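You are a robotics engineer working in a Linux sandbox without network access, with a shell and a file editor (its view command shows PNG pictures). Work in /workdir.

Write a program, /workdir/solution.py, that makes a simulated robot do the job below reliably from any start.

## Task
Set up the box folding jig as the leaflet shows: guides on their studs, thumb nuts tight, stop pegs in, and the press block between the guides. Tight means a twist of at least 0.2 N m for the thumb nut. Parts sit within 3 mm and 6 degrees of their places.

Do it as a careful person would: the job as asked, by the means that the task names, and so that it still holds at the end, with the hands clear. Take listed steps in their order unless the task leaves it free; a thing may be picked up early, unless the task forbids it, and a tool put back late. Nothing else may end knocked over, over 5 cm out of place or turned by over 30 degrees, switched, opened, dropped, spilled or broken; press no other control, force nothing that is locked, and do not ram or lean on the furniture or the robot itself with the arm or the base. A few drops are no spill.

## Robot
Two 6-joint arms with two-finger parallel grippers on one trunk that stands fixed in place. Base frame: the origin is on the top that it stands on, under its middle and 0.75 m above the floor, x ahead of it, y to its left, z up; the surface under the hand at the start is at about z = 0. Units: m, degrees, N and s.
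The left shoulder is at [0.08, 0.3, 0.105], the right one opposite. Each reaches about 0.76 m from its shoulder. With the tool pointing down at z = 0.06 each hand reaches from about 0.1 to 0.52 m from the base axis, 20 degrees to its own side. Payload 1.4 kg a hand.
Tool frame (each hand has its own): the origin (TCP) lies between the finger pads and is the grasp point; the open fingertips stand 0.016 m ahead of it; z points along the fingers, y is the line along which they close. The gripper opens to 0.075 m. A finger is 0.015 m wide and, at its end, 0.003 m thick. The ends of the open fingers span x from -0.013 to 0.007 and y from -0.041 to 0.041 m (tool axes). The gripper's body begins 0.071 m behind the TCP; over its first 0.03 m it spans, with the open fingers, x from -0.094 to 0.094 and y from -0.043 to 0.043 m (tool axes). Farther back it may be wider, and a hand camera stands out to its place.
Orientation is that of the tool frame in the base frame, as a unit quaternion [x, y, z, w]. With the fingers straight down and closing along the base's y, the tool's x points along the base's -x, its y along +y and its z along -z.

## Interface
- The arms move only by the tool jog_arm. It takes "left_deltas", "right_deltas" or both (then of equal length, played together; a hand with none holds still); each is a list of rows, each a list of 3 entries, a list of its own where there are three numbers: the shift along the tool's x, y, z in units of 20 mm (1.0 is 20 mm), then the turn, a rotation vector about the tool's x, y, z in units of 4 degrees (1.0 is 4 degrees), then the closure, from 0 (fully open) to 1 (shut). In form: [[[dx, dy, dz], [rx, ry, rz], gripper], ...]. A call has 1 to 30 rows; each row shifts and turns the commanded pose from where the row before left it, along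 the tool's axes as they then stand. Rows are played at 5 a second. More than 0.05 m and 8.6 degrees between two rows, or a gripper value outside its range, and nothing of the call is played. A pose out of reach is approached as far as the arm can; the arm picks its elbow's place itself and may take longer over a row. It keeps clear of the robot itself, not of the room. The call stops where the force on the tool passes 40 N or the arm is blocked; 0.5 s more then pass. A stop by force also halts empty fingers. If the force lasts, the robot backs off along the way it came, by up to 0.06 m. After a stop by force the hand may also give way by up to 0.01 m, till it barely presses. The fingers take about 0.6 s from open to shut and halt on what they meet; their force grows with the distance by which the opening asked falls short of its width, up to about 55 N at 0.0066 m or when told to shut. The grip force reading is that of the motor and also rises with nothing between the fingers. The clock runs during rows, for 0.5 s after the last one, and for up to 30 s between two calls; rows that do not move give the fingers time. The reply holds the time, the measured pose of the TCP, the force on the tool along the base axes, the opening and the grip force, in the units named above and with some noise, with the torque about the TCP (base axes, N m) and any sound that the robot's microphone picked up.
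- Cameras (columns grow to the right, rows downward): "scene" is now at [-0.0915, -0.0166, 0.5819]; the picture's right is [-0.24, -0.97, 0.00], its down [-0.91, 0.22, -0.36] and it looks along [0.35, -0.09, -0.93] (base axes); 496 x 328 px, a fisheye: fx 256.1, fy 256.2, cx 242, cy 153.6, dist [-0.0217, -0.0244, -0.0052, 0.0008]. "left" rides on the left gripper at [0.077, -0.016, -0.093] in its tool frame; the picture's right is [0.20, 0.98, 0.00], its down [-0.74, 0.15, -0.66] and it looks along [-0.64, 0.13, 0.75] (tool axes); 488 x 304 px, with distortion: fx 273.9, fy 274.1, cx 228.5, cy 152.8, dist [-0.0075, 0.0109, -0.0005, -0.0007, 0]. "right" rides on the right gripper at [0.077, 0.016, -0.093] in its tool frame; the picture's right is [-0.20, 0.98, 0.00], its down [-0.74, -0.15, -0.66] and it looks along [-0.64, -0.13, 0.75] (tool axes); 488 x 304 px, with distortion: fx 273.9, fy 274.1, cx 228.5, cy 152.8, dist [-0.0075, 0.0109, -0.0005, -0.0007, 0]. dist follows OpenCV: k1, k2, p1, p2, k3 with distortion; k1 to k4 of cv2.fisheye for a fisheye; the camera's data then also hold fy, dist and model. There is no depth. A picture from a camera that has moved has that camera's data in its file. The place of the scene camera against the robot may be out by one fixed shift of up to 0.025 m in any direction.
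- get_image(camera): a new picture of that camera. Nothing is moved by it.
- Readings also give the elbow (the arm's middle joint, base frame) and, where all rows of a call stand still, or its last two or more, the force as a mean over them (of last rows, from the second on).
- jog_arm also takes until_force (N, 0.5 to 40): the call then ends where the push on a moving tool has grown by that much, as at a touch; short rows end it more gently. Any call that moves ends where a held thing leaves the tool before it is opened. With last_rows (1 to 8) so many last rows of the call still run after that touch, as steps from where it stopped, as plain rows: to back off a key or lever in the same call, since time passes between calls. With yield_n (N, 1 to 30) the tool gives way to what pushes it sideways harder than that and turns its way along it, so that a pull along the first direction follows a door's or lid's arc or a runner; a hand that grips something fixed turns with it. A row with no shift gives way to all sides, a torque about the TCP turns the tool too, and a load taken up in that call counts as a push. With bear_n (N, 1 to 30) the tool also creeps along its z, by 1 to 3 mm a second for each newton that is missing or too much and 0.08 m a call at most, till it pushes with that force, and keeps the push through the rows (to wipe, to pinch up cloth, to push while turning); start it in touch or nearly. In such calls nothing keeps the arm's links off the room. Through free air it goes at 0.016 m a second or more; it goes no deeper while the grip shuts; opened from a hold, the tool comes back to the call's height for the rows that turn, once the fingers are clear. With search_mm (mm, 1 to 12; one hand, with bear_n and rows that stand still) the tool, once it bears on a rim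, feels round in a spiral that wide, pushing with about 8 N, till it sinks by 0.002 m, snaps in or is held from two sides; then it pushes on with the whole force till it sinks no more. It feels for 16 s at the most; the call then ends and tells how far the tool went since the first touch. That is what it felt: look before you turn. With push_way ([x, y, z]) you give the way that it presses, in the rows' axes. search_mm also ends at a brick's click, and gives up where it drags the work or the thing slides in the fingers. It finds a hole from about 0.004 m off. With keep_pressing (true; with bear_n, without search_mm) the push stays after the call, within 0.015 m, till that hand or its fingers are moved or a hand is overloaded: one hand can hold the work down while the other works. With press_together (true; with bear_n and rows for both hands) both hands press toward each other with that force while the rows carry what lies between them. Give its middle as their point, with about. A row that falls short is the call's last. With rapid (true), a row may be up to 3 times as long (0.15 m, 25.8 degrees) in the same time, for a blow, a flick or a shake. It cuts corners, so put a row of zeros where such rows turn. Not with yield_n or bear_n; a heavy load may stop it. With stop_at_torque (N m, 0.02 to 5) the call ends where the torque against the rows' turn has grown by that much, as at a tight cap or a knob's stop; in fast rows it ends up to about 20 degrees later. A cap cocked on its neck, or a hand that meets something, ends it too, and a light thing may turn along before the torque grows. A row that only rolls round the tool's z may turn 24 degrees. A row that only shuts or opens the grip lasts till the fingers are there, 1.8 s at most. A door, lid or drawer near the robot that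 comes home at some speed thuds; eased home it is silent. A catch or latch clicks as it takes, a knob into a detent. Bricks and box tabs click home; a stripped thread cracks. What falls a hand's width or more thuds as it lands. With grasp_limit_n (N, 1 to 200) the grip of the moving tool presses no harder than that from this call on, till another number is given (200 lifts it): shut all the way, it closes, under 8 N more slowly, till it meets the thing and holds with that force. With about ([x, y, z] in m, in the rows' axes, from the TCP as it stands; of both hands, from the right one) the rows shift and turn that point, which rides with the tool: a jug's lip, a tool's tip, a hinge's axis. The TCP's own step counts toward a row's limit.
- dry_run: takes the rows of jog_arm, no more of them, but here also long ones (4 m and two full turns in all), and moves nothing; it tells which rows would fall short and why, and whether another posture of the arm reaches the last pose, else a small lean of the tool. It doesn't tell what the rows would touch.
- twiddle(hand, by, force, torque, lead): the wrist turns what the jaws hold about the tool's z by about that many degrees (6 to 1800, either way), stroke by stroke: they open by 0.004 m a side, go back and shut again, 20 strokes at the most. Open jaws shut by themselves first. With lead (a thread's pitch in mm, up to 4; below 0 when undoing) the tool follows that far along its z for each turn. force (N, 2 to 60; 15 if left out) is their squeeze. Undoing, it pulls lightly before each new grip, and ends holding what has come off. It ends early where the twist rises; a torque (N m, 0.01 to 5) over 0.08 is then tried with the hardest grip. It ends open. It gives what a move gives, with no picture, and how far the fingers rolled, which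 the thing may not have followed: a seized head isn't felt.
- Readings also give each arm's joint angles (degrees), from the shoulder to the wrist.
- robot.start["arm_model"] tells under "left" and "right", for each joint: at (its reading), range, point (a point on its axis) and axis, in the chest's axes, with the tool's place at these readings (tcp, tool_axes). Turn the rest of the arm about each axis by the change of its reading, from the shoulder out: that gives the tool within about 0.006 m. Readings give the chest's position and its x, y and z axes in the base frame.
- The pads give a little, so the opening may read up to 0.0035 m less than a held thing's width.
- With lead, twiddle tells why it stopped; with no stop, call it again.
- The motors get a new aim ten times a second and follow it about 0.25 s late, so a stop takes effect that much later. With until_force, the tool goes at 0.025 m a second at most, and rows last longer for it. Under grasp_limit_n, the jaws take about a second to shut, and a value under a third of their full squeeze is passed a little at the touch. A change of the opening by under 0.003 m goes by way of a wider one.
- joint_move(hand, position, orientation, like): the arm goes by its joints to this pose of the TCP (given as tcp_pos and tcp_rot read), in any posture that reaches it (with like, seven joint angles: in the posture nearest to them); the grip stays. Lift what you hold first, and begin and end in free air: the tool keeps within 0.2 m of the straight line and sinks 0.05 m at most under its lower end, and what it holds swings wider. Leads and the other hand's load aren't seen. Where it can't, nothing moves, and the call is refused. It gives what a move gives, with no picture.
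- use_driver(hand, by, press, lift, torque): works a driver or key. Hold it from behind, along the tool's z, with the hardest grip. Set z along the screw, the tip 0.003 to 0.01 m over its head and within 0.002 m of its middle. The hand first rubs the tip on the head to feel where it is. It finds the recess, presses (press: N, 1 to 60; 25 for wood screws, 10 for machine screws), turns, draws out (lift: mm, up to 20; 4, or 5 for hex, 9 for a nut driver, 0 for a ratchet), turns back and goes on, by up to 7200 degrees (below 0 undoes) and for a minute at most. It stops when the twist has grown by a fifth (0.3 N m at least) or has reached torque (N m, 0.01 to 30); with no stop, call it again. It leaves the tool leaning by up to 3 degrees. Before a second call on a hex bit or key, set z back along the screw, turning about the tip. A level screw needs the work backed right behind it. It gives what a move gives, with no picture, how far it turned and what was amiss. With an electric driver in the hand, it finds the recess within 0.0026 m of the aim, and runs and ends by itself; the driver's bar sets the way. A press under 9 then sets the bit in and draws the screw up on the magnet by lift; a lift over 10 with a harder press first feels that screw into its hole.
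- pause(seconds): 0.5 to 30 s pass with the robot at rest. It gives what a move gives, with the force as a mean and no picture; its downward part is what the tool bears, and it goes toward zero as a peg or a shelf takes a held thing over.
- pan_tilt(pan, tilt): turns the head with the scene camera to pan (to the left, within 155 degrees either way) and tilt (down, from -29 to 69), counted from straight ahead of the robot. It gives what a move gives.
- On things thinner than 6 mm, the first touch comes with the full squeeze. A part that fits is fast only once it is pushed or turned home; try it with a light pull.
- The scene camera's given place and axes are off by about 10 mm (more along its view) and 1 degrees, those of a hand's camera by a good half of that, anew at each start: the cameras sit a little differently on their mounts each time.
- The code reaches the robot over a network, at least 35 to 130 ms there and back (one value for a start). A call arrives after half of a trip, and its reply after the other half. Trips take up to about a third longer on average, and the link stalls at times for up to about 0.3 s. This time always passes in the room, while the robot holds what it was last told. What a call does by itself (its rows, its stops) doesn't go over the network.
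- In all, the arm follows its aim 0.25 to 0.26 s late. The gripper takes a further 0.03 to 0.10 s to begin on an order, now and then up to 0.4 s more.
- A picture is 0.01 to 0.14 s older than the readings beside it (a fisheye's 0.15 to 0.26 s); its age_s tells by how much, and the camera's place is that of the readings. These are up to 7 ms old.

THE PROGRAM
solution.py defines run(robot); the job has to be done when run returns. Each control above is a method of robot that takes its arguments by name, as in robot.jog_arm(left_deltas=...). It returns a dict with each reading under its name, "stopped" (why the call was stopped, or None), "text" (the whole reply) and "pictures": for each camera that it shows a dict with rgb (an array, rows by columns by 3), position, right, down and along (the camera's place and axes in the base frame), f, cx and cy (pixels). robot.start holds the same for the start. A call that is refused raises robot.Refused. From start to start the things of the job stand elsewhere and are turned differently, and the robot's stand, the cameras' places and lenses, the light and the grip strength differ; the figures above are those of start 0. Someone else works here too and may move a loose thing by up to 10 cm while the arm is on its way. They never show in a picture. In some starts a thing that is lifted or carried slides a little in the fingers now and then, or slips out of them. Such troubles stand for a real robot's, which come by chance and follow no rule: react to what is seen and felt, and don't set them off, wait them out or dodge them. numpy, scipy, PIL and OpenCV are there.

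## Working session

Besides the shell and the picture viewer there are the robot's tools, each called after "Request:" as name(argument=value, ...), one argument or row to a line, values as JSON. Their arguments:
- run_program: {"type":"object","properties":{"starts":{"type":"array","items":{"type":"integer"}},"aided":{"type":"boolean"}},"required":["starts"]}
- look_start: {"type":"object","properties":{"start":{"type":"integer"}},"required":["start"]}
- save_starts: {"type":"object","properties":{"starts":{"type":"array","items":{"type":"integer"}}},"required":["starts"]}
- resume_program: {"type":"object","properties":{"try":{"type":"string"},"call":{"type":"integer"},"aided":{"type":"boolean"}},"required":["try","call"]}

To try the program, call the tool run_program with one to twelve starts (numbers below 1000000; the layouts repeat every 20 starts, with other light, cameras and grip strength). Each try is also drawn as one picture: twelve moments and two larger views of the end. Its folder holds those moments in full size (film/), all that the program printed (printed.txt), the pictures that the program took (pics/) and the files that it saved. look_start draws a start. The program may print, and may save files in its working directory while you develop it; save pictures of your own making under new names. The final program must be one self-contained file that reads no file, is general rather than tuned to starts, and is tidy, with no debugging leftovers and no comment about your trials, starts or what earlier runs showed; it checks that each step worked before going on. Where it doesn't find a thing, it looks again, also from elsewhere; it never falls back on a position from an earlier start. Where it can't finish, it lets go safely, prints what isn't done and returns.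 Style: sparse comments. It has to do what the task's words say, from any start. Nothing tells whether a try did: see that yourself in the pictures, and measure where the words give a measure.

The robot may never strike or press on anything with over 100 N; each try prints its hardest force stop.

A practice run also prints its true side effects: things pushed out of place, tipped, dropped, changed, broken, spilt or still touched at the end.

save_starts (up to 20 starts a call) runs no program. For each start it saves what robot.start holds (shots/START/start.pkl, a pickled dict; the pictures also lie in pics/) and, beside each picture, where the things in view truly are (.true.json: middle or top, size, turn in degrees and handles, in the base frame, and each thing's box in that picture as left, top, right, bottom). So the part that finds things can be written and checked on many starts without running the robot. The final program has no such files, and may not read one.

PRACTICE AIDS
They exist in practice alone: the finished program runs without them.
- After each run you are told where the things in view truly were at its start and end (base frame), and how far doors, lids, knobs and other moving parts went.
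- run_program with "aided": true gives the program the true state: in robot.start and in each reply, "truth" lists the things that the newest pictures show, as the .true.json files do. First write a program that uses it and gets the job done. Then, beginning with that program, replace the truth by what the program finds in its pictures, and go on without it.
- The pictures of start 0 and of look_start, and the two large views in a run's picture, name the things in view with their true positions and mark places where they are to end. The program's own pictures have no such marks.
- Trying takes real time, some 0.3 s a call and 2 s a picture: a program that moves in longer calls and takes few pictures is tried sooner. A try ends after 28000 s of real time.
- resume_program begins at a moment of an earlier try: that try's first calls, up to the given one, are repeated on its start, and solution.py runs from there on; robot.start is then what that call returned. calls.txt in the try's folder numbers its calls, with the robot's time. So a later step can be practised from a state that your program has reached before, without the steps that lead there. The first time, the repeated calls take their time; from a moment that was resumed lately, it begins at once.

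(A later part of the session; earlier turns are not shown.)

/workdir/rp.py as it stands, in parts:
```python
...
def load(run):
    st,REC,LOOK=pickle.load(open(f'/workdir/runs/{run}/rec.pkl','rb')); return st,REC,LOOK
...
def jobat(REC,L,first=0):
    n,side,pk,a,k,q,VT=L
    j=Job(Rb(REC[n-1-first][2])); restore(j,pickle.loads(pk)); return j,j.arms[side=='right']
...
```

View /workdir/runs/011_start7/film.png

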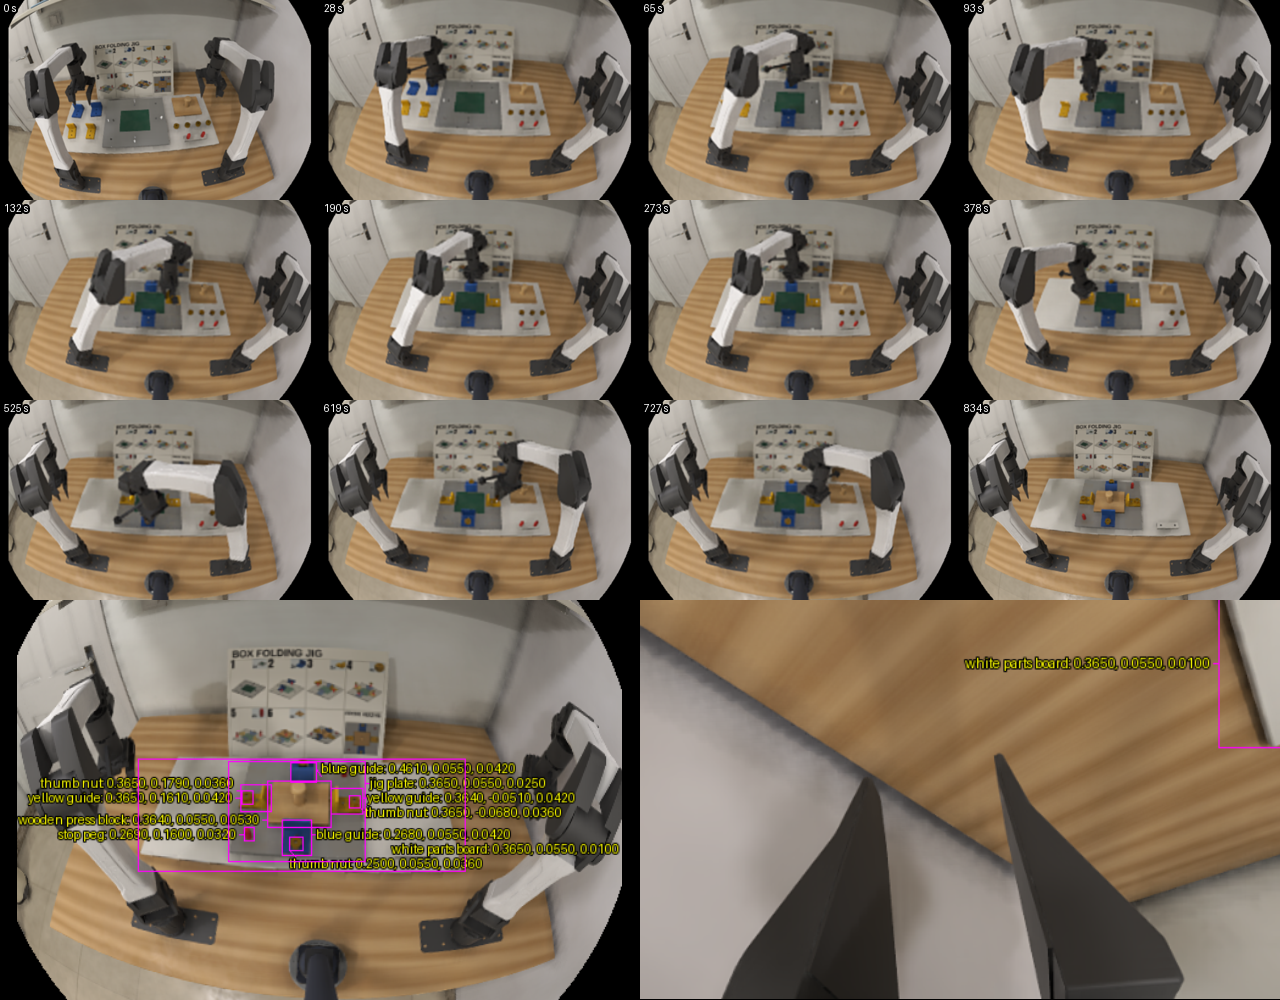

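```bash
cd /workdir; for s in 7 5 16 3; do echo == $s; grep -E "sweep|turned|twist|after" runs/011_start$s/log.txt | python3 -c "
import sys,re
L=[l.rstrip() for l in sys.stdin]
for i,l in enumerate(L):
    if 'turned' in l and not any('twist' in x for x in L[i+1:i+3]): continue
    print(l[:130])
"; done | grep -v after | sed 's/r[0-9]*\]/]/' | tail -n +28
```

```text
[333 730s ] twist 8 5.051 [1.  0.4 0.6] [ 0.06 -0.08  0.35] 0.0244 ([0.0, -123.0, 36.0], 0.0, 0)
[334 731s ] twist 12 8.949 [0.9 0.2 1.2] [ 0.05 -0.09  0.4 ] 0.0241 ([0.0, -123.0, 36.0], -2.0, 0)
[335 732s ] twist 16 12.84 [4.  2.8 2.9] [ 0.09 -0.01  0.45] 0.0244 ([0.0, -123.0, 36.0], -5.0, 0)
[336 733s ] twist 20 16.4 [3.8 0.8 2.7] [0.18 0.   0.52] 0.0241 ([0.0, -123.0, 36.0], -7.0, 0)
[337 734s ] twist 24 20.26 [3.6 0.6 3.8] [0.18 0.01 0.61] 0.0241 ([0.0, -123.0, 36.0], -11.0, 0)
== 5
[94 149s ] sweep left 0.405 [  79.44 -142.56]
[117 226s ] turned 221.2 [-4.3  2.9  0. ] [0.   0.05 0.1 ] 0.0252 ([115.0, 0.0, 36.0], 61.0, 0)
[120 234s ] turned 220.4 [-5.4  2.6  0. ] [-0.08 -0.06  0.22] 0.0248 ([115.0, 0.0, 36.0], -127.0, 0)
[124 241s ] twist 4 1.331 [-2.1 -0.4  0.9] [-0.09 -0.43  0.29] 0.0248 ([115.0, 0.0, 36.0], -128.0, 0)
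[125 242s ] twist 8 4.838 [-0.4 -1.4  1.3] [-0.1  -0.54  0.35] 0.0248 ([115.0, 0.0, 36.0], -132.0, 0)
[126 243s ] twist 12 8.7 [ 0.5 -1.7  2. ] [-0.14 -0.58  0.43] 0.0248 ([115.0, 0.0, 36.0], -136.0, 0)
[127 244s ] twist 16 12.34 [ 1.8 -2.3  2.8] [-0.15 -0.54  0.49] 0.0248 ([115.0, 0.0, 36.0], -139.0, 0)
[128 245s ] twist 20 16.21 [ 2.9 -3.9  4.5] [0.12 0.   0.53] 0.0248 ([115.0, 0.0, 36.0], -143.0, 0)
[129 246s ] twist 24 19.67 [ 2.1 -2.5  2. ] [-0.08 -0.36  0.62] 0.0248 ([115.0, 0.0, 36.0], -146.0, 0)
[154 282s ] sweep left 0.405 [  91.36 -124.64]
[180 366s ] turned 215.3 [-3.  -0.2 -0.7] [-0.04 -0.02  0.09] 0.0248 ([0.0, 123.0, 36.0], 167.0, 0)
[182 375s ] turned 213.9 [-2.8 -0.4 -0.2] [-0.05 -0.08  0.28] 0.0248 ([0.0, 123.0, 36.0], 136.0, 0)
[186 381s ] twist 4 0.5895 [ 0.8 -1.7 -1. ] [ 0.03 -0.24  0.4 ] 0.0244 ([0.0, 123.0, 36.0], 136.0, 0)
[187 382s ] twist 8 4.178 [ 1.8 -1.5  0.2] [-0.01 -0.21  0.49] 0.0244 ([0.0, 123.0, 36.0], 132.0, 0)
[188 383s ] twist 12 7.857 [ 3.2 -1.7 -0.2] [0.1  0.05 0.57] 0.0244 ([0.0, 123.0, 36.0], 129.0, 0)
[214 426s ] sweep right 0.405 [179.45 -42.55]
[248 537s ] turned 221 [-1.2 -5.1  1.4] [ 0.01 -0.09  0.17] 0.0252 ([-115.0, 0.0, 36.0], -158.0, 0)
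[250 545s ] turned 220.4 [-1.8 -5.6 -0.2] [ 0.02 -0.06  0.15] 0.0252 ([-115.0, 0.0, 36.0], -159.0, 0)
[254 552s ] twist 4 0.3616 [1.5 0.3 0.5] [0.16 0.01 0.48] 0.0244 ([-115.0, 0.0, 36.0], -160.0, 0)
[255 553s ] twist 8 3.545 [1.1 1.4 0.8] [0.05 0.02 0.57] 0.0244 ([-115.0, 0.0, 36.0], -162.0, 0)
[274 582s ] sweep right 0.405 [157.14 -64.86]
[302 677s ] turned 220 [-2.6 -3.2 -0.1] [ 0.01 -0.09  0.17] 0.0252 ([0.0, -124.0, 36.0], 26.0, 0)
[304 685s ] turned 220.2 [-2.4 -4.5 -0.9] [ 0.05 -0.09  0.22] 0.0252 ([0.0, -124.0, 36.0], 25.0, 0)
[308 692s ] twist 4 0.826 [ 0.8 -0.6 -0.1] [ 0.06 -0.07  0.44] 0.0244 ([0.0, -124.0, 36.0], 24.0, 0)
[309 693s ] twist 8 4.204 [ 1.1 -0.8  0.9] [ 0.38 -0.23  0.52] 0.0244 ([0.0, -124.0, 36.0], 21.0, 0)
[310 694s ] twist 12 7.498 [2.  0.8 3. ] [ 0.28 -0.21  0.6 ] 0.0244 ([0.0, -124.0, 36.0], 18.0, 0)
== 16
[113 178s ] sweep left 0.8264 [  53.73 -114.27]
[151 296s ] turned 167 [-6.7  2.1  0.1] [ 0.05 -0.04  0.14] 0.0248 ([114.0, 0.0, 36.0], 110.0, 0)
[154 304s ] turned 167.1 [-7.8  2.3 -1.6] [ 0.02 -0.06  0.12] 0.0246 ([114.0, 0.0, 36.0], 108.0, 0)
[158 310s ] twist 4 1.018 [ 4.  -4.2  1.1] [-0.26 -0.28  0.31] 0.0246 ([114.0, 0.0, 36.0], 107.0, 0)
[159 311s ] twist 8 5.095 [ 5.2 -5.5  2.7] [-0.04  0.04  0.46] 0.0246 ([114.0, 0.0, 36.0], 103.0, 0)
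[160 312s ] twist 12 8.148 [ 4.8 -4.   3.9] [-0.25 -0.18  0.45] 0.0246 ([114.0, 0.0, 36.0], 100.0, 0)
[161 313s ] twist 16 12.01 [ 7.  -6.   4.4] [0.2  0.35 0.54] 0.0246 ([114.0, 0.0, 36.0], 97.0, 0)
[162 314s ] twist 20 15.81 [ 4.5 -5.   4. ] [-0.04  0.    0.61] 0.0246 ([114.0, 0.0, 36.0], 93.0, 0)
[193 362s ] sweep left 0.405 [  86.19 -135.81]
[233 493s ] sweep left 0.405 [  86.14 -135.86]
[239 507s ] turned 221.1 [-5.   1.   0.5] [-0.07 -0.03  0.2 ] 0.0251 ([-1.0, 124.0, 36.0], 128.0, 0)
[241 515s ] turned 220.8 [-3.4  0.8  1. ] [-0.09 -0.03  0.21] 0.0251 ([-1.0, 124.0, 36.0], 126.0, 0)
[245 522s ] twist 4 1.654 [ 1.1 -1.5 -0.1] [0.04 0.01 0.23] 0.0244 ([-1.0, 124.0, 36.0], 126.0, 0)
[246 523s ] twist 8 4.595 [ 1.  -0.3  0.3] [-0.03 -0.05  0.4 ] 0.0244 ([-1.0, 124.0, 36.0], 126.0, 0)
[247 524s ] twist 12 8.115 [ 3.1 -2.3  2. ] [-0.04 -0.16  0.54] 0.0244 ([-1.0, 124.0, 36.0], 124.0, 0)
[248 525s ] twist 16 11.8 [ 3.7 -2.2  2.2] [ 0.06 -0.07  0.61] 0.0244 ([-1.0, 124.0, 36.0], 121.0, 0)
[275 569s ] sweep right 0.405 [168.55 -53.45]
[303 663s ] turned 221.9 [-3.7 -3.9  0.2] [ 0.12 -0.1   0.03] 0.0253 ([-114.0, 0.0, 36.0], -166.0, 0)
[305 671s ] turned 220.5 [-1.2 -4.   0.2] [ 0.03 -0.06  0.13] 0.0253 ([-114.0, 0.0, 36.0], -166.0, 0)
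[309 678s ] twist 4 0.5879 [-0.2  1.4 -0.2] [0.05 0.01 0.36] 0.0246 ([-114.0, 0.0, 36.0], -167.0, 0)
[310 679s ] twist 8 4.264 [0.9 0.9 1.2] [ 0.4  -0.13  0.47] 0.0246 ([-114.0, 0.0, 36.0], -170.0, 0)
[311 680s ] twist 12 7.828 [0.9 1.5 2.2] [ 0.52 -0.11  0.51] 0.0246 ([-114.0, 0.0, 36.0], -174.0, 0)
[312 681s ] twist 16 11.7 [2.2 3.3 3.7] [-0.03  0.1   0.54] 0.0246 ([-114.0, 0.0, 36.0], -177.0, 0)
[313 682s ] twist 20 15.09 [3.1 4.  4.1] [0.03 0.05 0.61] 0.0246 ([-114.0, 0.0, 36.0], 179.0, 0)
[339 720s ] sweep right 0.405 [144.66 -77.34]
[367 815s ] turned 220.7 [-4.2 -2.3  0.3] [-0.01 -0.02  0.15] 0.0253 ([1.0, -123.0, 36.0], 46.0, 0)
[369 823s ] turned 220.9 [-4.1 -3.3 -0.4] [ 0.   -0.06  0.14] 0.0253 ([1.0, -123.0, 36.0], 44.0, 0)
[373 830s ] twist 4 0.7035 [-1.6  0.1 -0.8] [ 0.11 -0.27  0.33] 0.0246 ([1.0, -123.0, 36.0], 44.0, 0)
[374 831s ] twist 8 4.465 [-0.3  0.8 -0.4] [ 0.21 -0.29  0.4 ] 0.0246 ([1.0, -123.0, 36.0], 40.0, 0)
[375 832s ] twist 12 7.969 [1.6 0.6 1. ] [ 0.3  -0.38  0.49] 0.0246 ([1.0, -123.0, 36.0], 36.0, 0)
[376 833s ] twist 16 11.8 [3.5 1.4 0.9] [ 0.33 -0.34  0.57] 0.0246 ([1.0, -123.0, 36.0], 33.0, 0)
== 3
[93 149s ] sweep left 0.405 [  80.59 -135.41]
[121 244s ] turned 214.4 [-5.5  1.8  0.4] [-0.06  0.02  0.19] 0.0252 ([115.0, 0.0, 36.0], -131.0, 0)
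[123 253s ] turned 214.5 [-5.3  1.7 -0.4] [ 0.01 -0.07  0.14] 0.0252 ([114.0, 0.0, 36.0], -133.0, 0)
[127 259s ] twist 4 0.5145 [ 3.6 -1.3  1.4] [-0.01 -0.01  0.43] 0.0248 ([115.0, 0.0, 36.0], -133.0, 0)
[128 260s ] twist 8 4.207 [ 2.8 -1.9  3.1] [-0.09 -0.39  0.49] 0.0248 ([115.0, 0.0, 36.0], -137.0, 0)
[129 261s ] twist 12 7.657 [ 3.3 -2.3  2.7] [-0.13 -0.49  0.54] 0.0248 ([115.0, 0.0, 36.0], -140.0, 0)
[130 262s ] twist 16 11.2 [ 1.7 -1.7  2.1] [-0.1  -0.43  0.64] 0.0248 ([115.0, 0.0, 36.0], -143.0, 0)
[149 291s ] sweep left 0.405 [  92.62 -123.38]
[179 393s ] turned 214.1 [-3.3  1.   0.5] [-0.02 -0.05  0.17] 0.0252 ([0.0, 123.0, 36.0], 27.0, 0)
[182 402s ] turned 214.7 [-3.3  1.3 -0.2] [-0.01 -0.06  0.21] 0.0252 ([0.0, 123.0, 36.0], 26.0, 0)
[186 408s ] twist 4 0.3463 [ 0.3 -0.1  0. ] [-0.12 -0.24  0.39] 0.0248 ([0.0, 123.0, 36.0], 26.0, 0)
[187 409s ] twist 8 4.016 [ 0.7 -0.4  0.7] [-0.05 -0.48  0.46] 0.0248 ([0.0, 123.0, 36.0], 22.0, 0)
[188 410s ] twist 12 7.937 [ 1.3 -1.   0.7] [-0.05 -0.43  0.55] 0.0248 ([0.0, 123.0, 36.0], 18.0, 0)
[189 411s ] twist 16 11.53 [ 1.6 -1.   1.3] [-0.03 -0.34  0.65] 0.0248 ([0.0, 123.0, 36.0], 15.0, 0)
[232 484s ] sweep left 0.405 [  54.97 -161.03]
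[259 573s ] turned 215.3 [-2.7  1.9  0. ] [0.   0.05 0.13] 0.025 ([-115.0, 0.0, 36.0], -113.0, 0)
[261 581s ] turned 214.3 [-2.8  2.5 -0.2] [-0.02  0.    0.22] 0.0248 ([-115.0, 0.0, 36.0], -141.0, 0)
[265 588s ] twist 4 0.691 [ 0.5 -1.7 -0.3] [-0.13 -0.1   0.34] 0.0244 ([-114.0, 0.0, 36.0], -141.0, 0)
[266 589s ] twist 8 4.14 [ 1.  -0.5  0.3] [-0.1  -0.11  0.45] 0.0244 ([-114.0, 0.0, 36.0], -144.0, 0)
[267 590s ] twist 12 7.58 [-0.5 -1.4 -0.8] [-0.14 -0.2   0.51] 0.0244 ([-114.0, 0.0, 36.0], -147.0, 0)
[268 591s ] twist 16 11.3 [ 0.  -3.4  0. ] [-0.17 -0.26  0.59] 0.0244 ([-114.0, 0.0, 36.0], -150.0, 0)
[285 617s ] sweep right 0.405 [158.2 -63.8]
[308 697s ] turned 221.4 [-3.5 -2.2  0.1] [-0.05  0.03  0.08] 0.0252 ([0.0, -124.0, 36.0], -119.0, 0)
[311 705s ] turned 220.4 [-3.5 -3.7  0.5] [ 0.02 -0.03  0.24] 0.0248 ([0.0, -124.0, 36.0], 47.0, 0)
[315 712s ] twist 4 1.17 [-0.3 -0.3  0.4] [ 0.14 -0.12  0.33] 0.0244 ([0.0, -124.0, 36.0], 46.0, 0)
[316 713s ] twist 8 4.907 [-0.9 -1.3  0. ] [ 0.31 -0.18  0.39] 0.0244 ([0.0, -124.0, 36.0], 43.0, 0)
[317 714s ] twist 12 8.532 [1.4 0.9 1.1] [0.06 0.03 0.39] 0.0244 ([0.0, -124.0, 36.0], 40.0, 0)
[318 715s ] twist 16 12.77 [2.7 1.6 2.7] [ 0.13 -0.05  0.47] 0.0241 ([0.0, -124.0, 36.0], 39.0, 0)
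[319 716s ] twist 20 16.18 [3.  2.1 3. ] [0.16 0.03 0.5 ] 0.0241 ([0.0, -124.0, 36.0], 37.0, 0)
[320 717s ] twist 24 19.79 [2.2 2.  2.2] [ 0.23 -0.21  0.55] 0.0241 ([0.0, -124.0, 36.0], 33.0, 0)
[321 718s ] twist 28 23.34 [2.6 1.  3.5] [0.18 0.   0.67] 0.0241 ([0.0, -124.0, 36.0], 30.0, 0)
```

```bash
cd /workdir; sed -n '/SNAP right guide/,$p' runs/011_start14/log.txt | sed 's/ r[0-9]*\]/]/' | cut -c1-200 | head -90
```

```text
[75 121s] SNAP right guide
[75 121s] plan far thumb nut 0.5793 left far thumb nut [114.5   0.   34. ] 0.07438
[77 127s]   look left [-0.66 -0.09 -0.3   0.2   0.02 -0.02] board 57/72 yellow 62/62 block 129/146 nut 26/28 nut 62/71 peg 52/59 peg 31/35
[80 130s]   look left [-0.35  0.37 -0.35  0.14  0.04  0.08] board 37/67 yellow 62/62 block 84/105 nut 68/77 peg 40/57 LOST thumb nut
[80 130s] at part [ 1.55 -1.92  3.69 -0.86 -0.51  2.49] True
[83 134s]   look left [-0.3  -0.3   0.03  0.06 -0.08  0.02] board 49/69 yellow 60/60 block 73/95 nut 73/78 peg 40/55 LOST thumb nut
[83 134s] at part [ 0.06  0.93  2.83 -0.07  0.03  3.78] True
[86 137s]   look left [-0.07  0.19  0.01  0.09  0.04  0.05] board 42/59 yellow 62/62 block 71/83 nut 72/77 peg 39/53 peg 5/8? LOST thumb nut
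[86 137s] at part [-0.32  0.45  1.48 -0.01 -0.   -0.3 ] True
[87 140s] width 0.0245 rose 0.0244
[89 143s]   look left [ 0.69  1.24 -0.3   0.04  0.13  0.01] board 0/32 blue 107/110 nut 49/62 LOST thumb nut
[92 147s]   look left [-0.08  0.02 -0.55 -0.    0.09  0.04] mat 22/22 board 0/30 plate 9/9 blue 116/118 nut 45/62 LOST thumb nut
[92 147s] hover [-1.88  2.02  6.99  0.36  0.57 -0.12] miss [ 1.87 -2.02] grip [-0.32  0.07  0.21  0.12 -0.42  0.06]
[92 147s] trim [ 1.87 -2.02]
[93 149s] trim [ 1.04 -1.24]
[94 150s] trim [-1.49 -0.13]
[96 152s]   look left [ 0.15 -0.3  -0.03  0.    0.04 -0.01] mat 17/17 board 0/29 plate 11/11 blue 119/120 nut 43/62 LOST thumb nut
[96 152s] hover [-0.27 -0.17  7.07 -0.28  0.5  -0.16] miss [0.28 0.17] grip [-0.14  0.04  0.03  0.07 -0.29  0.06]
[96 152s] MISS [0.28 0.17]
[97 154s] sunk far thumb nut [-0.83 -0.55 -1.23  0.07  1.17 -0.13] [-7.   3.1 -1.7]
[99 156s]   look left [ 0.54 -0.01  0.44 -0.02 -0.    0.  ] board 0/34 blue 95/100 nut 32/56 LOST thumb nut
[99 156s] put far thumb nut True [ 1.65  0.25  6.53 -1.07  4.1   0.02]
[99 156s] plan far thumb nut 0.2991 left far thumb nut [114.5   0.   34. ] 0.2975
[101 160s]   look left [ 0.28  0.7  -0.7   0.2   0.05  0.01] mat 8/8 board 0/39 plate 11/11 blue 99/101 nut 31/57 LOST thumb nut
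[104 163s]   look left [0.31 0.01 0.16 0.03 0.04 0.07] mat 28/28 board 0/37 plate 11/11 blue 113/134 LOST thumb nut LOST thumb nut
[104 163s] at part [ 0.04 -0.22 -0.46 -0.07 -0.07 -0.13] False
[105 165s] plan far thumb nut 1.632 left far thumb nut [114.5   0.   34. ] 1.19
[107 170s]   look left [-0.12 -0.28  0.09 -0.02  0.09 -0.  ] board 83/87 block 109/123 nut 47/50 nut 59/62 nut 31/33 peg 41/49 LOST thumb nut
[110 174s]   look left [ 0.04  0.31 -0.83  0.16  0.02 -0.02] board 65/65 block 78/93 nut 80/93 nut 61/61 peg 70/86 LOST thumb nut
[110 174s] at part [ 0.61 -3.11  2.97 -0.65 -0.3  -0.88] True
[113 177s]   look left [-0.   -0.23  0.16 -0.02  0.02 -0.03] board 62/62 block 77/92 nut 85/94 nut 59/60 peg 68/86 LOST thumb nut
[113 177s] at part [ 1.22 -2.39  3.32 -0.66 -0.3  -5.  ] True
[116 180s]   look left [-0.    0.07 -0.5   0.1   0.01 -0.02] board 53/54 block 74/94 nut 83/99 nut 60/61 nut 19/20 peg 64/83 LOST thumb nut
[116 180s] at part [ 0.65  0.71  1.44 -0.11  0.11  1.69] True
[117 183s] width 0.0245 rose 0.02029
[119 186s]   look left [-0.17 -0.46  0.09  0.09  0.07 -0.13] board 0/35 plate 11/11 blue 96/109 nut 48/49 LOST thumb nut
[122 190s]   look left [-0.13 -0.59  0.45  0.04  0.02 -0.04] board 0/32 plate 12/12 blue 103/115 nut 42/46 LOST thumb nut
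[122 190s] hover [-2.97  0.31 15.75  0.16  0.17 -0.08] miss [ 3.96 -0.83] grip [-0.27 -0.01  0.45 -0.02 -0.66  0.03]
[125 193s]   look left [-0.02 -0.08  0.13  0.06 -0.01 -0.03] board 0/33 plate 12/12 blue 104/116 nut 44/48 LOST thumb nut
[125 193s] hover [-2.66  0.12 15.86  0.11  0.14 -0.14] miss [ 3.67 -0.65] grip [-0.29 -0.01  0.47 -0.02 -0.68  0.05]
[125 193s] trim [ 3.67 -0.65]
[126 195s] trim [-1.52  1.46]
[127 196s] trim [-0.01 -0.04]
[128 196s]   look left [-0.17 -0.23 -0.26  0.    0.04 -0.03] board 0/30 plate 12/12 blue 99/112 nut 47/49 LOST thumb nut
[128 196s] hover [ 0.52 -0.7  17.12  0.23 -0.91 -0.08] miss [0.58 0.12] grip [-0.07 -0.08  0.22 -0.18 -0.77  0.16]
[128 196s] MISS [0.58 0.12]
[129 199s] sunk far thumb nut [-0.35 -1.2  13.81  0.54 -0.37 -0.13] [-7.3  4.8  7.9]
[133 203s]   look left [-0.16 -0.38  0.14 -0.01  0.03 -0.02] board 0/33 plate 12/12 blue 104/117 nut 47/49 LOST thumb nut
[133 203s] hover [ 0.82 -0.78 16.   -0.02 -0.3  -0.08] miss [0.18 0.26] grip [-0.13 -0.05  0.3  -0.13 -0.68  0.11]
[133 203s] MISS [0.18 0.26]
[134 206s] sunk far thumb nut [ 0.42 -0.87 13.89  0.14  0.04 -0.04] [-6.7  2.6  8.6]
[138 210s]   look left [ 0.13 -0.16  0.16 -0.   -0.01 -0.01] board 0/33 plate 12/12 blue 104/117 nut 47/49 LOST thumb nut
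[138 210s] hover [ 1.1  -0.89 16.04 -0.41 -0.33 -0.08] miss [ 0.02 -0.93] grip [-0.12 -0.05  0.28 -0.1  -0.73  0.17]
[138 210s] trim [ 0.02 -0.93]
[139 212s] trim [ 0.22 -0.4 ]
[139 212s] MISS [ 0.22 -0.4 ]
[140 214s] sunk far thumb nut [ 0.95 -0.98 13.63 -0.36  0.14 -0.06] [-8.6  4.   8.6]
[144 219s]   look left [ 0.17  0.22  0.06  0.05  0.   -0.  ] board 0/33 plate 12/12 blue 102/115 nut 46/49 LOST thumb nut
[144 219s] hover [ 1.43 -0.97 16.05 -0.54 -0.41 -0.04] miss [0.38 1.48] grip [-0.09 -0.04  0.24 -0.08 -0.72  0.11]
[144 219s] trim [0.38 1.48]
[145 220s] trim [0.37 1.33]
[146 222s] trim [0.17 1.23]
[147 224s] MISS [-0.3  -0.33]
[148 226s] sunk far thumb nut [ 2.02  1.11 14.19  0.11 -0.39  0.21] [-5.5  2.3  9. ]
[152 230s]   look left [ 0.08  0.27 -0.01  0.04  0.   -0.01] board 0/33 plate 12/12 blue 104/117 nut 46/49 LOST thumb nut
[152 230s] hover [ 2.19  0.43 15.99 -0.11 -0.51  0.19] miss [-2.47 -1.18] grip [-0.17 -0.02  0.34 -0.07 -0.65  0.08]
[152 230s] trim [-2.47 -1.18]
[153 232s] trim [-2.56 -1.44]
[154 234s] trim [-2.32 -1.31]
[156 235s]   look left [-0.16 -0.25 -0.14  0.04  0.01 -0.01] board 0/33 plate 12/12 blue 104/116 nut 45/49 LOST thumb nut
[156 235s] hover [ 1.74  0.39 16.22 -0.35 -0.34 -0.01] miss [-1.99 -1.15] grip [-0.08 -0.06  0.23 -0.09 -0.64  0.11]
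[156 235s] trim [-1.99 -1.15]
[157 237s] trim [-1.76 -1.07]
[158 238s] trim [-1.65 -0.64]
[160 240s]   look left [-0.04 -0.09 -0.07  0.02 -0.   -0.02] board 0/33 plate 12/12 blue 103/116 nut 45/49 LOST thumb nut
[160 240s] hover [ 1.44 -0.01 16.12 -0.46 -0.22  0.07] miss [-1.7  -0.74] grip [-0.13 -0.05  0.29 -0.08 -0.63  0.09]
[160 240s] trim [-1.7  -0.74]
[161 242s] trim [-1.3   0.04]
[162 243s] trim [-1.3  -0.06]
[163 245s] MISS [-1.11  0.13]
[164 247s] sunk far thumb nut [ 1.15 -0.34 13.62 -0.41  0.03 -0.02] [-6.1  3.8  7.9]
[168 251s]   look left [ 0.31  0.16  0.37 -0.05  0.01  0.04] board 0/33 plate 12/12 blue 103/116 nut 45/49 LOST thumb nut
[168 251s] hover [ 1.43 -0.7  16.   -0.32 -0.44  0.02] miss [ 0.68 -0.52] grip [-0.06 -0.06  0.21 -0.18 -0.71  0.15]
[168 251s] trim [ 0.68 -0.52]
[169 253s] trim [ 0.39 -0.88]
[170 255s] trim [-0.5   2.01]
[171 256s] MISS [ 0.37 -0.15]
[172 258s] sunk far thumb nut [ 1.66 -0.72 13.86 -0.64 -0.05 -0.02] [-7.8  2.4  8.3]
[176 263s]   look left [ 0.17  0.15  0.32 -0.02 -0.01  0.01] board 0/33 plate 12/12 blue 104/116 nut 46/48 LOST thumb nut
[176 263s] hover [ 1.83 -1.64 16.03 -0.44 -0.55 -0.08] miss [-1.16  2.37] grip [-0.14 -0.05  0.29 -0.1  -0.69  0.15]
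```

```bash
cd /workdir; cat mont.py; cat rp.py; ls runs/011_start14 | head -30; ls runs/011_start14/pics | head
```

```text
import sys,cv2,numpy as np
def mont(files,out,cols=3,scale=1.0,rot=False):
    ims=[]
    for f in files:
        im=cv2.imread(f) if isinstance(f,str) else f
        if rot: im=im[::-1,::-1]
        im=cv2.resize(im,None,fx=scale,fy=scale,interpolation=cv2.INTER_CUBIC)
        if isinstance(f,str): cv2.putText(im,f.split('/')[-1][:-4],(3,14),0,0.5,(255,0,255),1)
        ims.append(im)
    H=max(i.shape[0] for i in ims);W=max(i.shape[1] for i in ims)
    ims=[np.pad(i,((0,H-i.shape[0]),(0,W-i.shape[1]),(0,0))) for i in ims]
    while len(ims)%cols: ims.append(ims[0]*0)
    cv2.imwrite(out,np.vstack([np.hstack(ims[i:i+cols]) for i in range(0,len(ims),cols)]))
if __name__=='__main__':
    mont(sys.argv[5:],sys.argv[1],int(sys.argv[2]),float(sys.argv[3]),int(sys.argv[4]))
"""Offline replay of recorded looks."""
import sys; sys.path.insert(0,'/workdir')
from harness import *
import harness
from mont import mont
def load(run):
    st,REC,LOOK=pickle.load(open(f'/workdir/runs/{run}/rec.pkl','rb')); return st,REC,LOOK
def pic(REC,n,first=0):
    return list(REC[n-1-first][2]['pictures'].values())[0]
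def maps(p,which=('yellow','wood','dark')):
    v=View(p); return np.dstack([v.maps[k] for k in which[::-1]])*255
class Rb:
    start={}; Refused=Exception
    def __init__(s,o): s.o=o
    def get_image(s,camera): return s.o
def jobat(REC,L,first=0):
    n,side,pk,a,k,q,VT=L
    j=Job(Rb(REC[n-1-first][2])); restore(j,pickle.loads(pk)); return j,j.arms[side=='right']
def ov(j,view,raw,bodies,tag='',k=1.5):
    im=cv2.resize(np.ascontiguousarray(raw[:,:,::-1]),None,fx=k,fy=k,interpolation=cv2.INTER_CUBIC)
    bodies=[b for b in bodies if sees(view,b)]
    for b in bodies:
        pts,px,nr,rim=visible_outline(view,b,bodies,3.0)
        if len(px):
            m=find_edges(view,b.shape.colour,px,nr,rim,3)
            for p,mm in zip(px,m): cv2.circle(im,tuple(np.round(((p+0.5)*k-0.5)*16).astype(int)),12,(0,255,0) if abs(mm)<1 else (0,0,255) if np.isnan(mm) else (255,0,255),-1,cv2.LINE_AA,4)
    cv2.putText(im,tag,(4,18),0,0.6,(255,0,255),2); return im
calls.txt
film
film.png
log.txt
pics
printed.txt
rec.pkl
snap_0029.pkl
snap_0046.pkl
snap_0059.pkl
snap_0075.pkl
snap_0386.pkl
solution.py
v0008.jpg
v0010.jpg
v0012.jpg
v0014.jpg
v0016.jpg
v0019.jpg
v0022.jpg
v0024.jpg
v0029.jpg
v0031.jpg
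v0033.jpg
v0036.jpg
v0039.jpg
v0046.jpg
v0048.jpg
v0050.jpg
v0053.jpg
000_left.json
000_left.png
000_right.json
000_right.png
000_scene.json
000_scene.png
003_scene.json
003_scene.png
009_scene.json
009_scene.png
```

```bash
cd /workdir; R=runs/011_start14; python mont.py /tmp/m.png 2 1.0 0 $R/v0080.jpg $R/v0096.jpg $R/v0099.jpg $R/v0101.jpg $R/v0104.jpg $R/v0077.jpg
```

```text
(no output)
```

View /tmp/m.png

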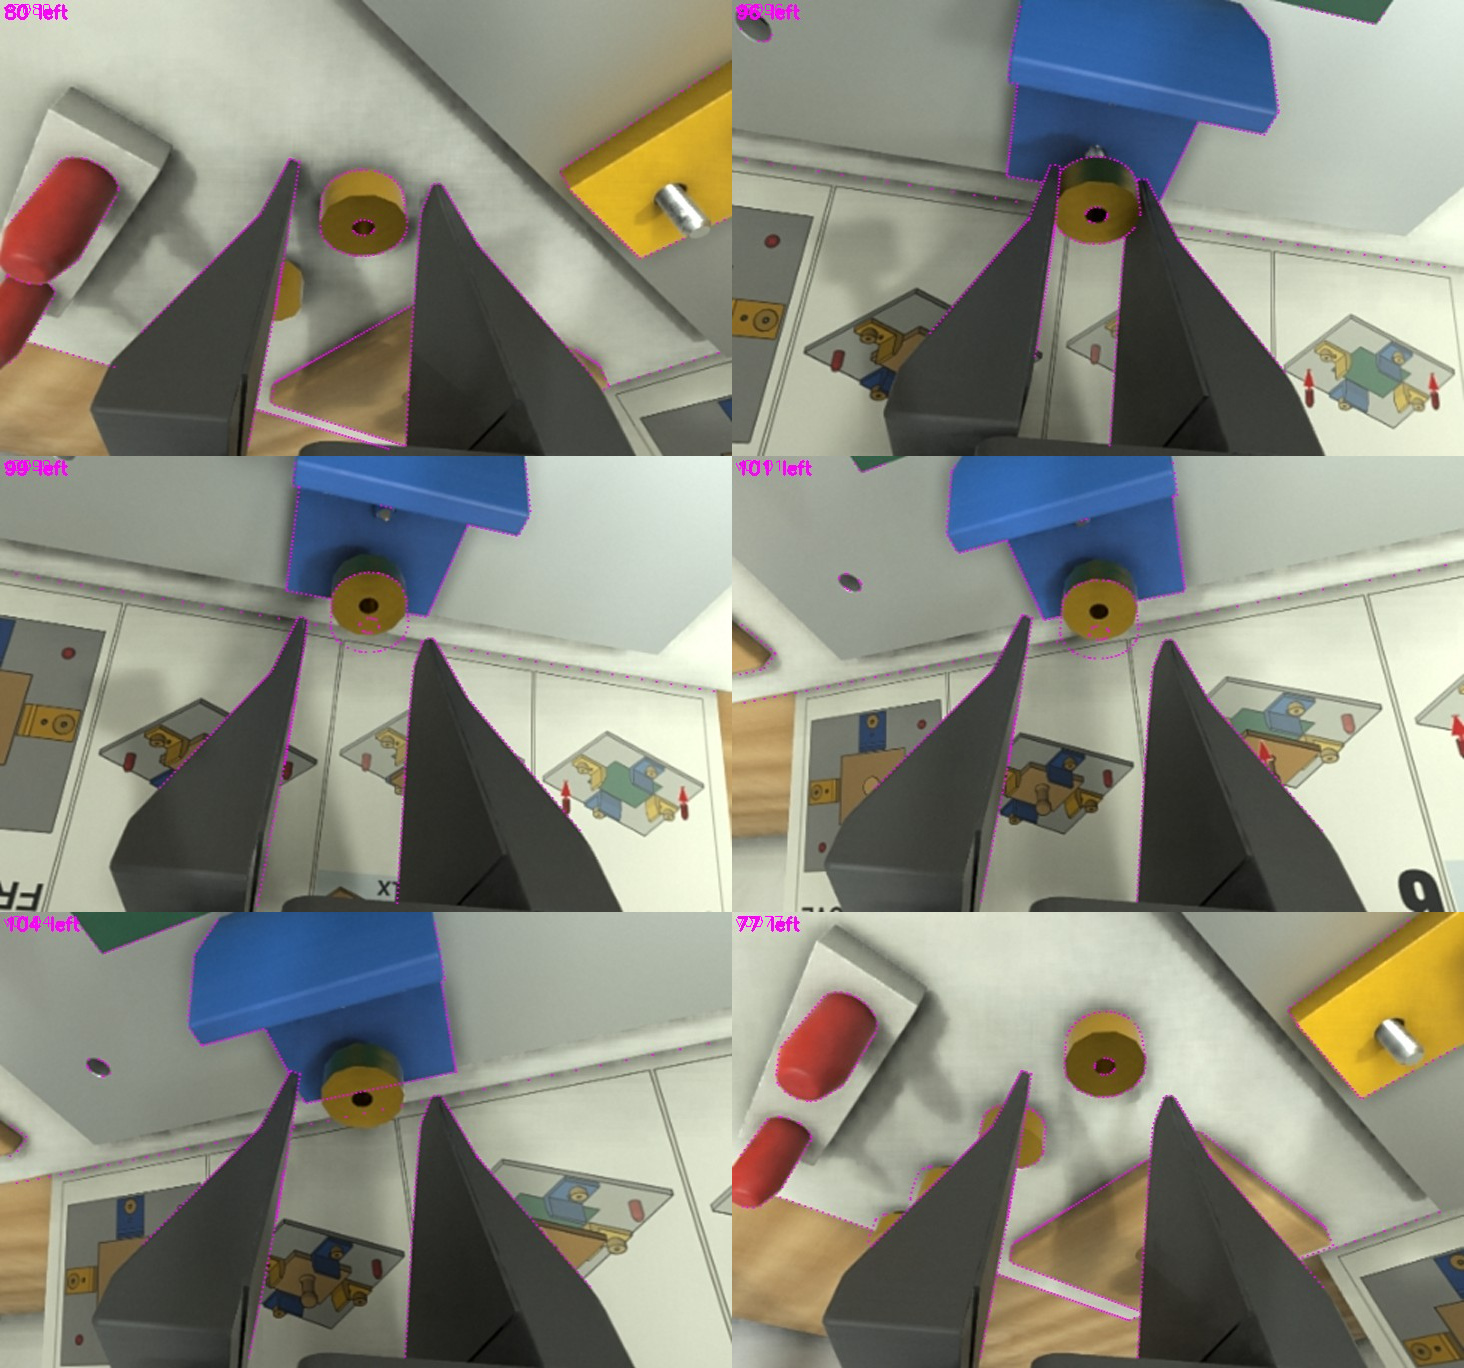

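```bash
cd /workdir; cat > /tmp/a.py <<'E'
from rp import *
st,REC,LOOK=load('011_start12')
j,arm=jobat(REC,[L for L in LOOK if L[0]==133][0])
print(np.degrees(arm.chain.limits).T); print('lead',np.degrees(arm.lead)); print('offs',np.degrees(arm.offsets))
for n in list(range(110,152)):
    name,k,o=REC[n-1]
    if name!='jog_arm': continue
    P=[x for x in o['truth'] if x['name']=='jig plate']
    print(n,len(k['left_deltas']),np.array(o['left_joint angles'])[arm.chain.real],o['left_wrist_force'],P and (P[0]['centre'],P[0]['yaw']))
for L in LOOK:
    if 107<L[0]<152:
        j,arm=jobat(REC,L); print(L[0],np.degrees(arm.lead).round(2).tolist())
E
PYTHONPATH=. python /tmp/a.py
```

```text
Traceback (most recent call last):
  File "/tmp/a.py", line 1, in <module>
    from rp import *
  File "/workdir/rp.py", line 3, in <module>
    from harness import *
  File "/workdir/harness.py", line 4, in <module>
    import h_job
  File "/workdir/src/h_job.py", line 1, in <module>
    from g_moves import *  # build: drop
    ^^^^^^^^^^^^^^^^^^^^^
  File "/workdir/src/g_moves.py", line 1, in <module>
    from f_eyes import *  # build: drop
    ^^^^^^^^^^^^^^^^^^^^
  File "/workdir/src/f_eyes.py", line 1, in <module>
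    from e_plan import *  # build: drop
    ^^^^^^^^^^^^^^^^^^^^
  File "/workdir/src/e_plan.py", line 1, in <module>
    from d_arm import *  # build: drop
    ^^^^^^^^^^^^^^^^^^^
  File "/workdir/src/d_arm.py", line 1, in <module>
    from c_vision import *  # build: drop
    ^^^^^^^^^^^^^^^^^^^^^^
  File "/workdir/src/c_vision.py", line 1, in <module>
    from b_shapes import *  # build: drop
    ^^^^^^^^^^^^^^^^^^^^^^
  File "/workdir/src/b_shapes.py", line 1, in <module>
    from a_geom import *  # build: drop
    ^^^^^^^^^^^^^^^^^^^^
  File "/workdir/src/a_geom.py", line 1, in <module>
    import cv2
ModuleNotFoundError: No module named 'cv2'
```

```bash
cd /workdir; echo $PYTHONPATH; cp /tmp/a.py a_.py; python a_.py
```

```text
[[-148.  -88.    2.  -88.    2. -118.]
 [ 173.  118.  175.   88.  178.  118.]]
lead [[ 0.65  2.03  0.66  1.96  1.16  1.31]
 [-0.44 -1.66 -1.6  -1.57 -1.12 -1.2 ]]
offs [-1.07  1.05 -1.15  4.66 -0.56  1.75]
110 7 [ 39.7  59.9  25.5  80.  112.9  77.6] [-1.3, 0.3, 5.3] ([0.365, 0.005, 0.025], -90.0)
111 7 [ 39.7  59.5  26.5  80.2 112.8  78.4] [0.9, -2.1, 2.0] ([0.365, 0.005, 0.025], -90.0)
113 13 [ 33.4  55.2  33.4  76.3  65.8 -75.9] [-6.3, 2.7, 2.0] ([0.365, 0.005, 0.025], -90.0)
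114 14 [ 39.4  58.1  31.7  81.1 112.3  77.6] [-4.3, 4.3, -2.1] ([0.365, 0.005, 0.025], -90.0)
115 13 [ 33.1  55.   37.3  76.3  67.4 -75.3] [-6.2, 2.4, -0.1] ([0.366, 0.005, 0.025], -90.0)
116 14 [ 39.3  59.4  30.7  81.1 112.4  77.5] [1.3, 0.4, -0.7] ([0.366, 0.005, 0.025], -90.0)
117 13 [ 33.2  55.8  36.9  75.8  67.1 -75.8] [-5.9, 2.1, -0.1] ([0.366, 0.004, 0.025], -90.0)
118 14 [ 39.4  57.9  31.7  80.9 112.4  77.4] [-6.0, 5.1, -2.5] ([0.366, 0.004, 0.025], -90.0)
120 13 [ 33.5  55.9  34.1  77.2  67.3 -75.6] [-5.3, 2.6, 1.0] ([0.367, 0.004, 0.025], -90.0)
121 14 [ 39.4  58.   30.2  80.9 112.4  77.6] [-3.6, 4.3, -0.4] ([0.367, 0.004, 0.025], -90.0)
122 13 [ 33.2  55.4  35.1  76.4  66.7 -75.9] [-5.6, 2.9, 0.1] ([0.368, 0.003, 0.025], -91.0)
123 14 [ 39.4  58.6  30.2  80.9 112.5  77.7] [-2.7, 3.6, -1.4] ([0.368, 0.003, 0.025], -91.0)
124 13 [ 33.3  55.4  36.7  75.6  67.2 -75.3] [-6.2, 3.1, -0.6] ([0.368, 0.003, 0.025], -91.0)
125 14 [ 39.5  57.8  30.8  80.8 112.6  77.7] [-4.5, 5.2, -1.6] ([0.368, 0.003, 0.025], -91.0)
127 13 [ 33.4  56.7  31.4  77.7  67.4 -76. ] [-6.0, 3.1, 2.2] ([0.368, 0.003, 0.025], -91.0)
128 14 [ 39.4  57.6  30.8  80.9 112.4  77.5] [-4.5, 4.3, -1.7] ([0.368, 0.003, 0.025], -91.0)
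129 13 [ 33.2  55.   37.9  75.1  67.3 -75.7] [-6.2, 3.0, 0.1] ([0.368, 0.003, 0.025], -91.0)
130 14 [ 39.5  58.5  29.9  80.5 112.4  77.4] [-4.7, 4.4, -1.9] ([0.368, 0.003, 0.025], -91.0)
131 13 [ 33.4  55.1  36.7  75.3  66.6 -75.5] [-6.9, 2.1, 0.4] ([0.369, 0.002, 0.025], -91.0)
132 14 [ 39.5  59.   30.9  81.4 112.5  77.7] [2.3, -1.2, 0.8] ([0.369, 0.002, 0.025], -91.0)
134 13 [ 33.4  57.6  31.6  77.2  67.6 -76. ] [-4.8, 1.7, 0.2] ([0.369, 0.002, 0.025], -91.0)
135 14 [ 39.5  58.8  29.3  80.6 112.7  77.4] [-4.8, 4.1, -1.5] ([0.369, 0.002, 0.025], -91.0)
136 13 [ 33.4  55.2  37.3  75.   67.2 -75.3] [-6.5, 3.5, 1.1] ([0.369, 0.002, 0.025], -91.0)
137 14 [ 39.7  60.   27.6  80.3 112.8  77.5] [-1.5, 1.6, -0.8] ([0.369, 0.002, 0.025], -91.0)
138 13 [ 33.4  56.2  36.1  72.8  66.3 -76.1] [-1.5, -0.1, -0.3] ([0.379, -0.004, 0.025], -92.0)
139 14 [ 39.6  59.7  28.7  79.2 112.8  77.8] [-1.0, 2.8, -1.5] ([0.379, -0.004, 0.025], -92.0)
141 13 [ 33.5  55.7  37.4  72.1  67.3 -75.7] [-4.9, 2.1, 0.7] ([0.379, -0.004, 0.025], -92.0)
142 14 [ 39.5  58.7  30.5  78.5 112.5  77.9] [-4.8, 4.0, -3.2] ([0.379, -0.004, 0.025], -92.0)
143 13 [ 33.4  54.9  37.8  72.3  67.1 -75.9] [-5.4, 2.6, -0.1] ([0.379, -0.004, 0.025], -92.0)
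144 14 [ 39.5  59.   30.9  78.5 112.6  77.8] [-3.3, 3.3, -2.6] ([0.379, -0.004, 0.025], -92.0)
145 13 [ 33.4  55.8  37.1  72.3  66.8 -75.9] [-5.6, 0.8, 0.3] ([0.379, -0.004, 0.025], -92.0)
146 14 [ 39.5  59.1  31.2  78.3 112.8  77.4] [0.9, 1.1, 0.5] ([0.379, -0.004, 0.025], -92.0)
148 13 [ 33.3  56.1  37.2  72.1  66.5 -76.2] [-5.0, 1.9, -0.9] ([0.379, -0.004, 0.025], -92.0)
149 14 [ 39.5  58.7  30.1  78.3 112.5  77.7] [-4.6, 4.2, -3.9] ([0.379, -0.004, 0.025], -92.0)
150 13 [ 33.   55.1  38.   72.6  67.9 -75.9] [-5.1, 1.4, -0.2] ([0.379, -0.004, 0.025], -92.0)
151 14 [ 39.6  59.8  30.1  79.3 112.9  78. ] [-2.1, 2.2, -2.0] ([0.379, -0.004, 0.025], -92.0)
109 [[0.5, 2.03, 0.66, 1.88, 1.01, 1.31], [-0.43, -1.66, -1.49, -1.57, -1.1, -1.2]]
112 [[0.5, 2.03, 0.66, 1.88, 0.98, 1.31], [-0.44, -1.66, -1.6, -1.57, -1.12, -1.2]]
119 [[0.57, 2.03, 0.66, 1.88, 1.1, 1.31], [-0.44, -1.66, -1.6, -1.57, -1.12, -1.2]]
126 [[0.6, 2.03, 0.66, 1.88, 1.07, 1.31], [-0.44, -1.66, -1.6, -1.57, -1.12, -1.2]]
133 [[0.65, 2.03, 0.66, 1.96, 1.16, 1.31], [-0.44, -1.66, -1.6, -1.57, -1.12, -1.2]]
140 [[0.6, 2.03, 0.66, 1.96, 0.94, 1.31], [-0.44, -1.66, -1.6, -1.57, -1.12, -1.2]]
147 [[0.63, 2.03, 0.66, 1.96, 0.87, 1.31], [-0.44, -1.66, -1.6, -1.57, -1.12, -1.2]]
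```

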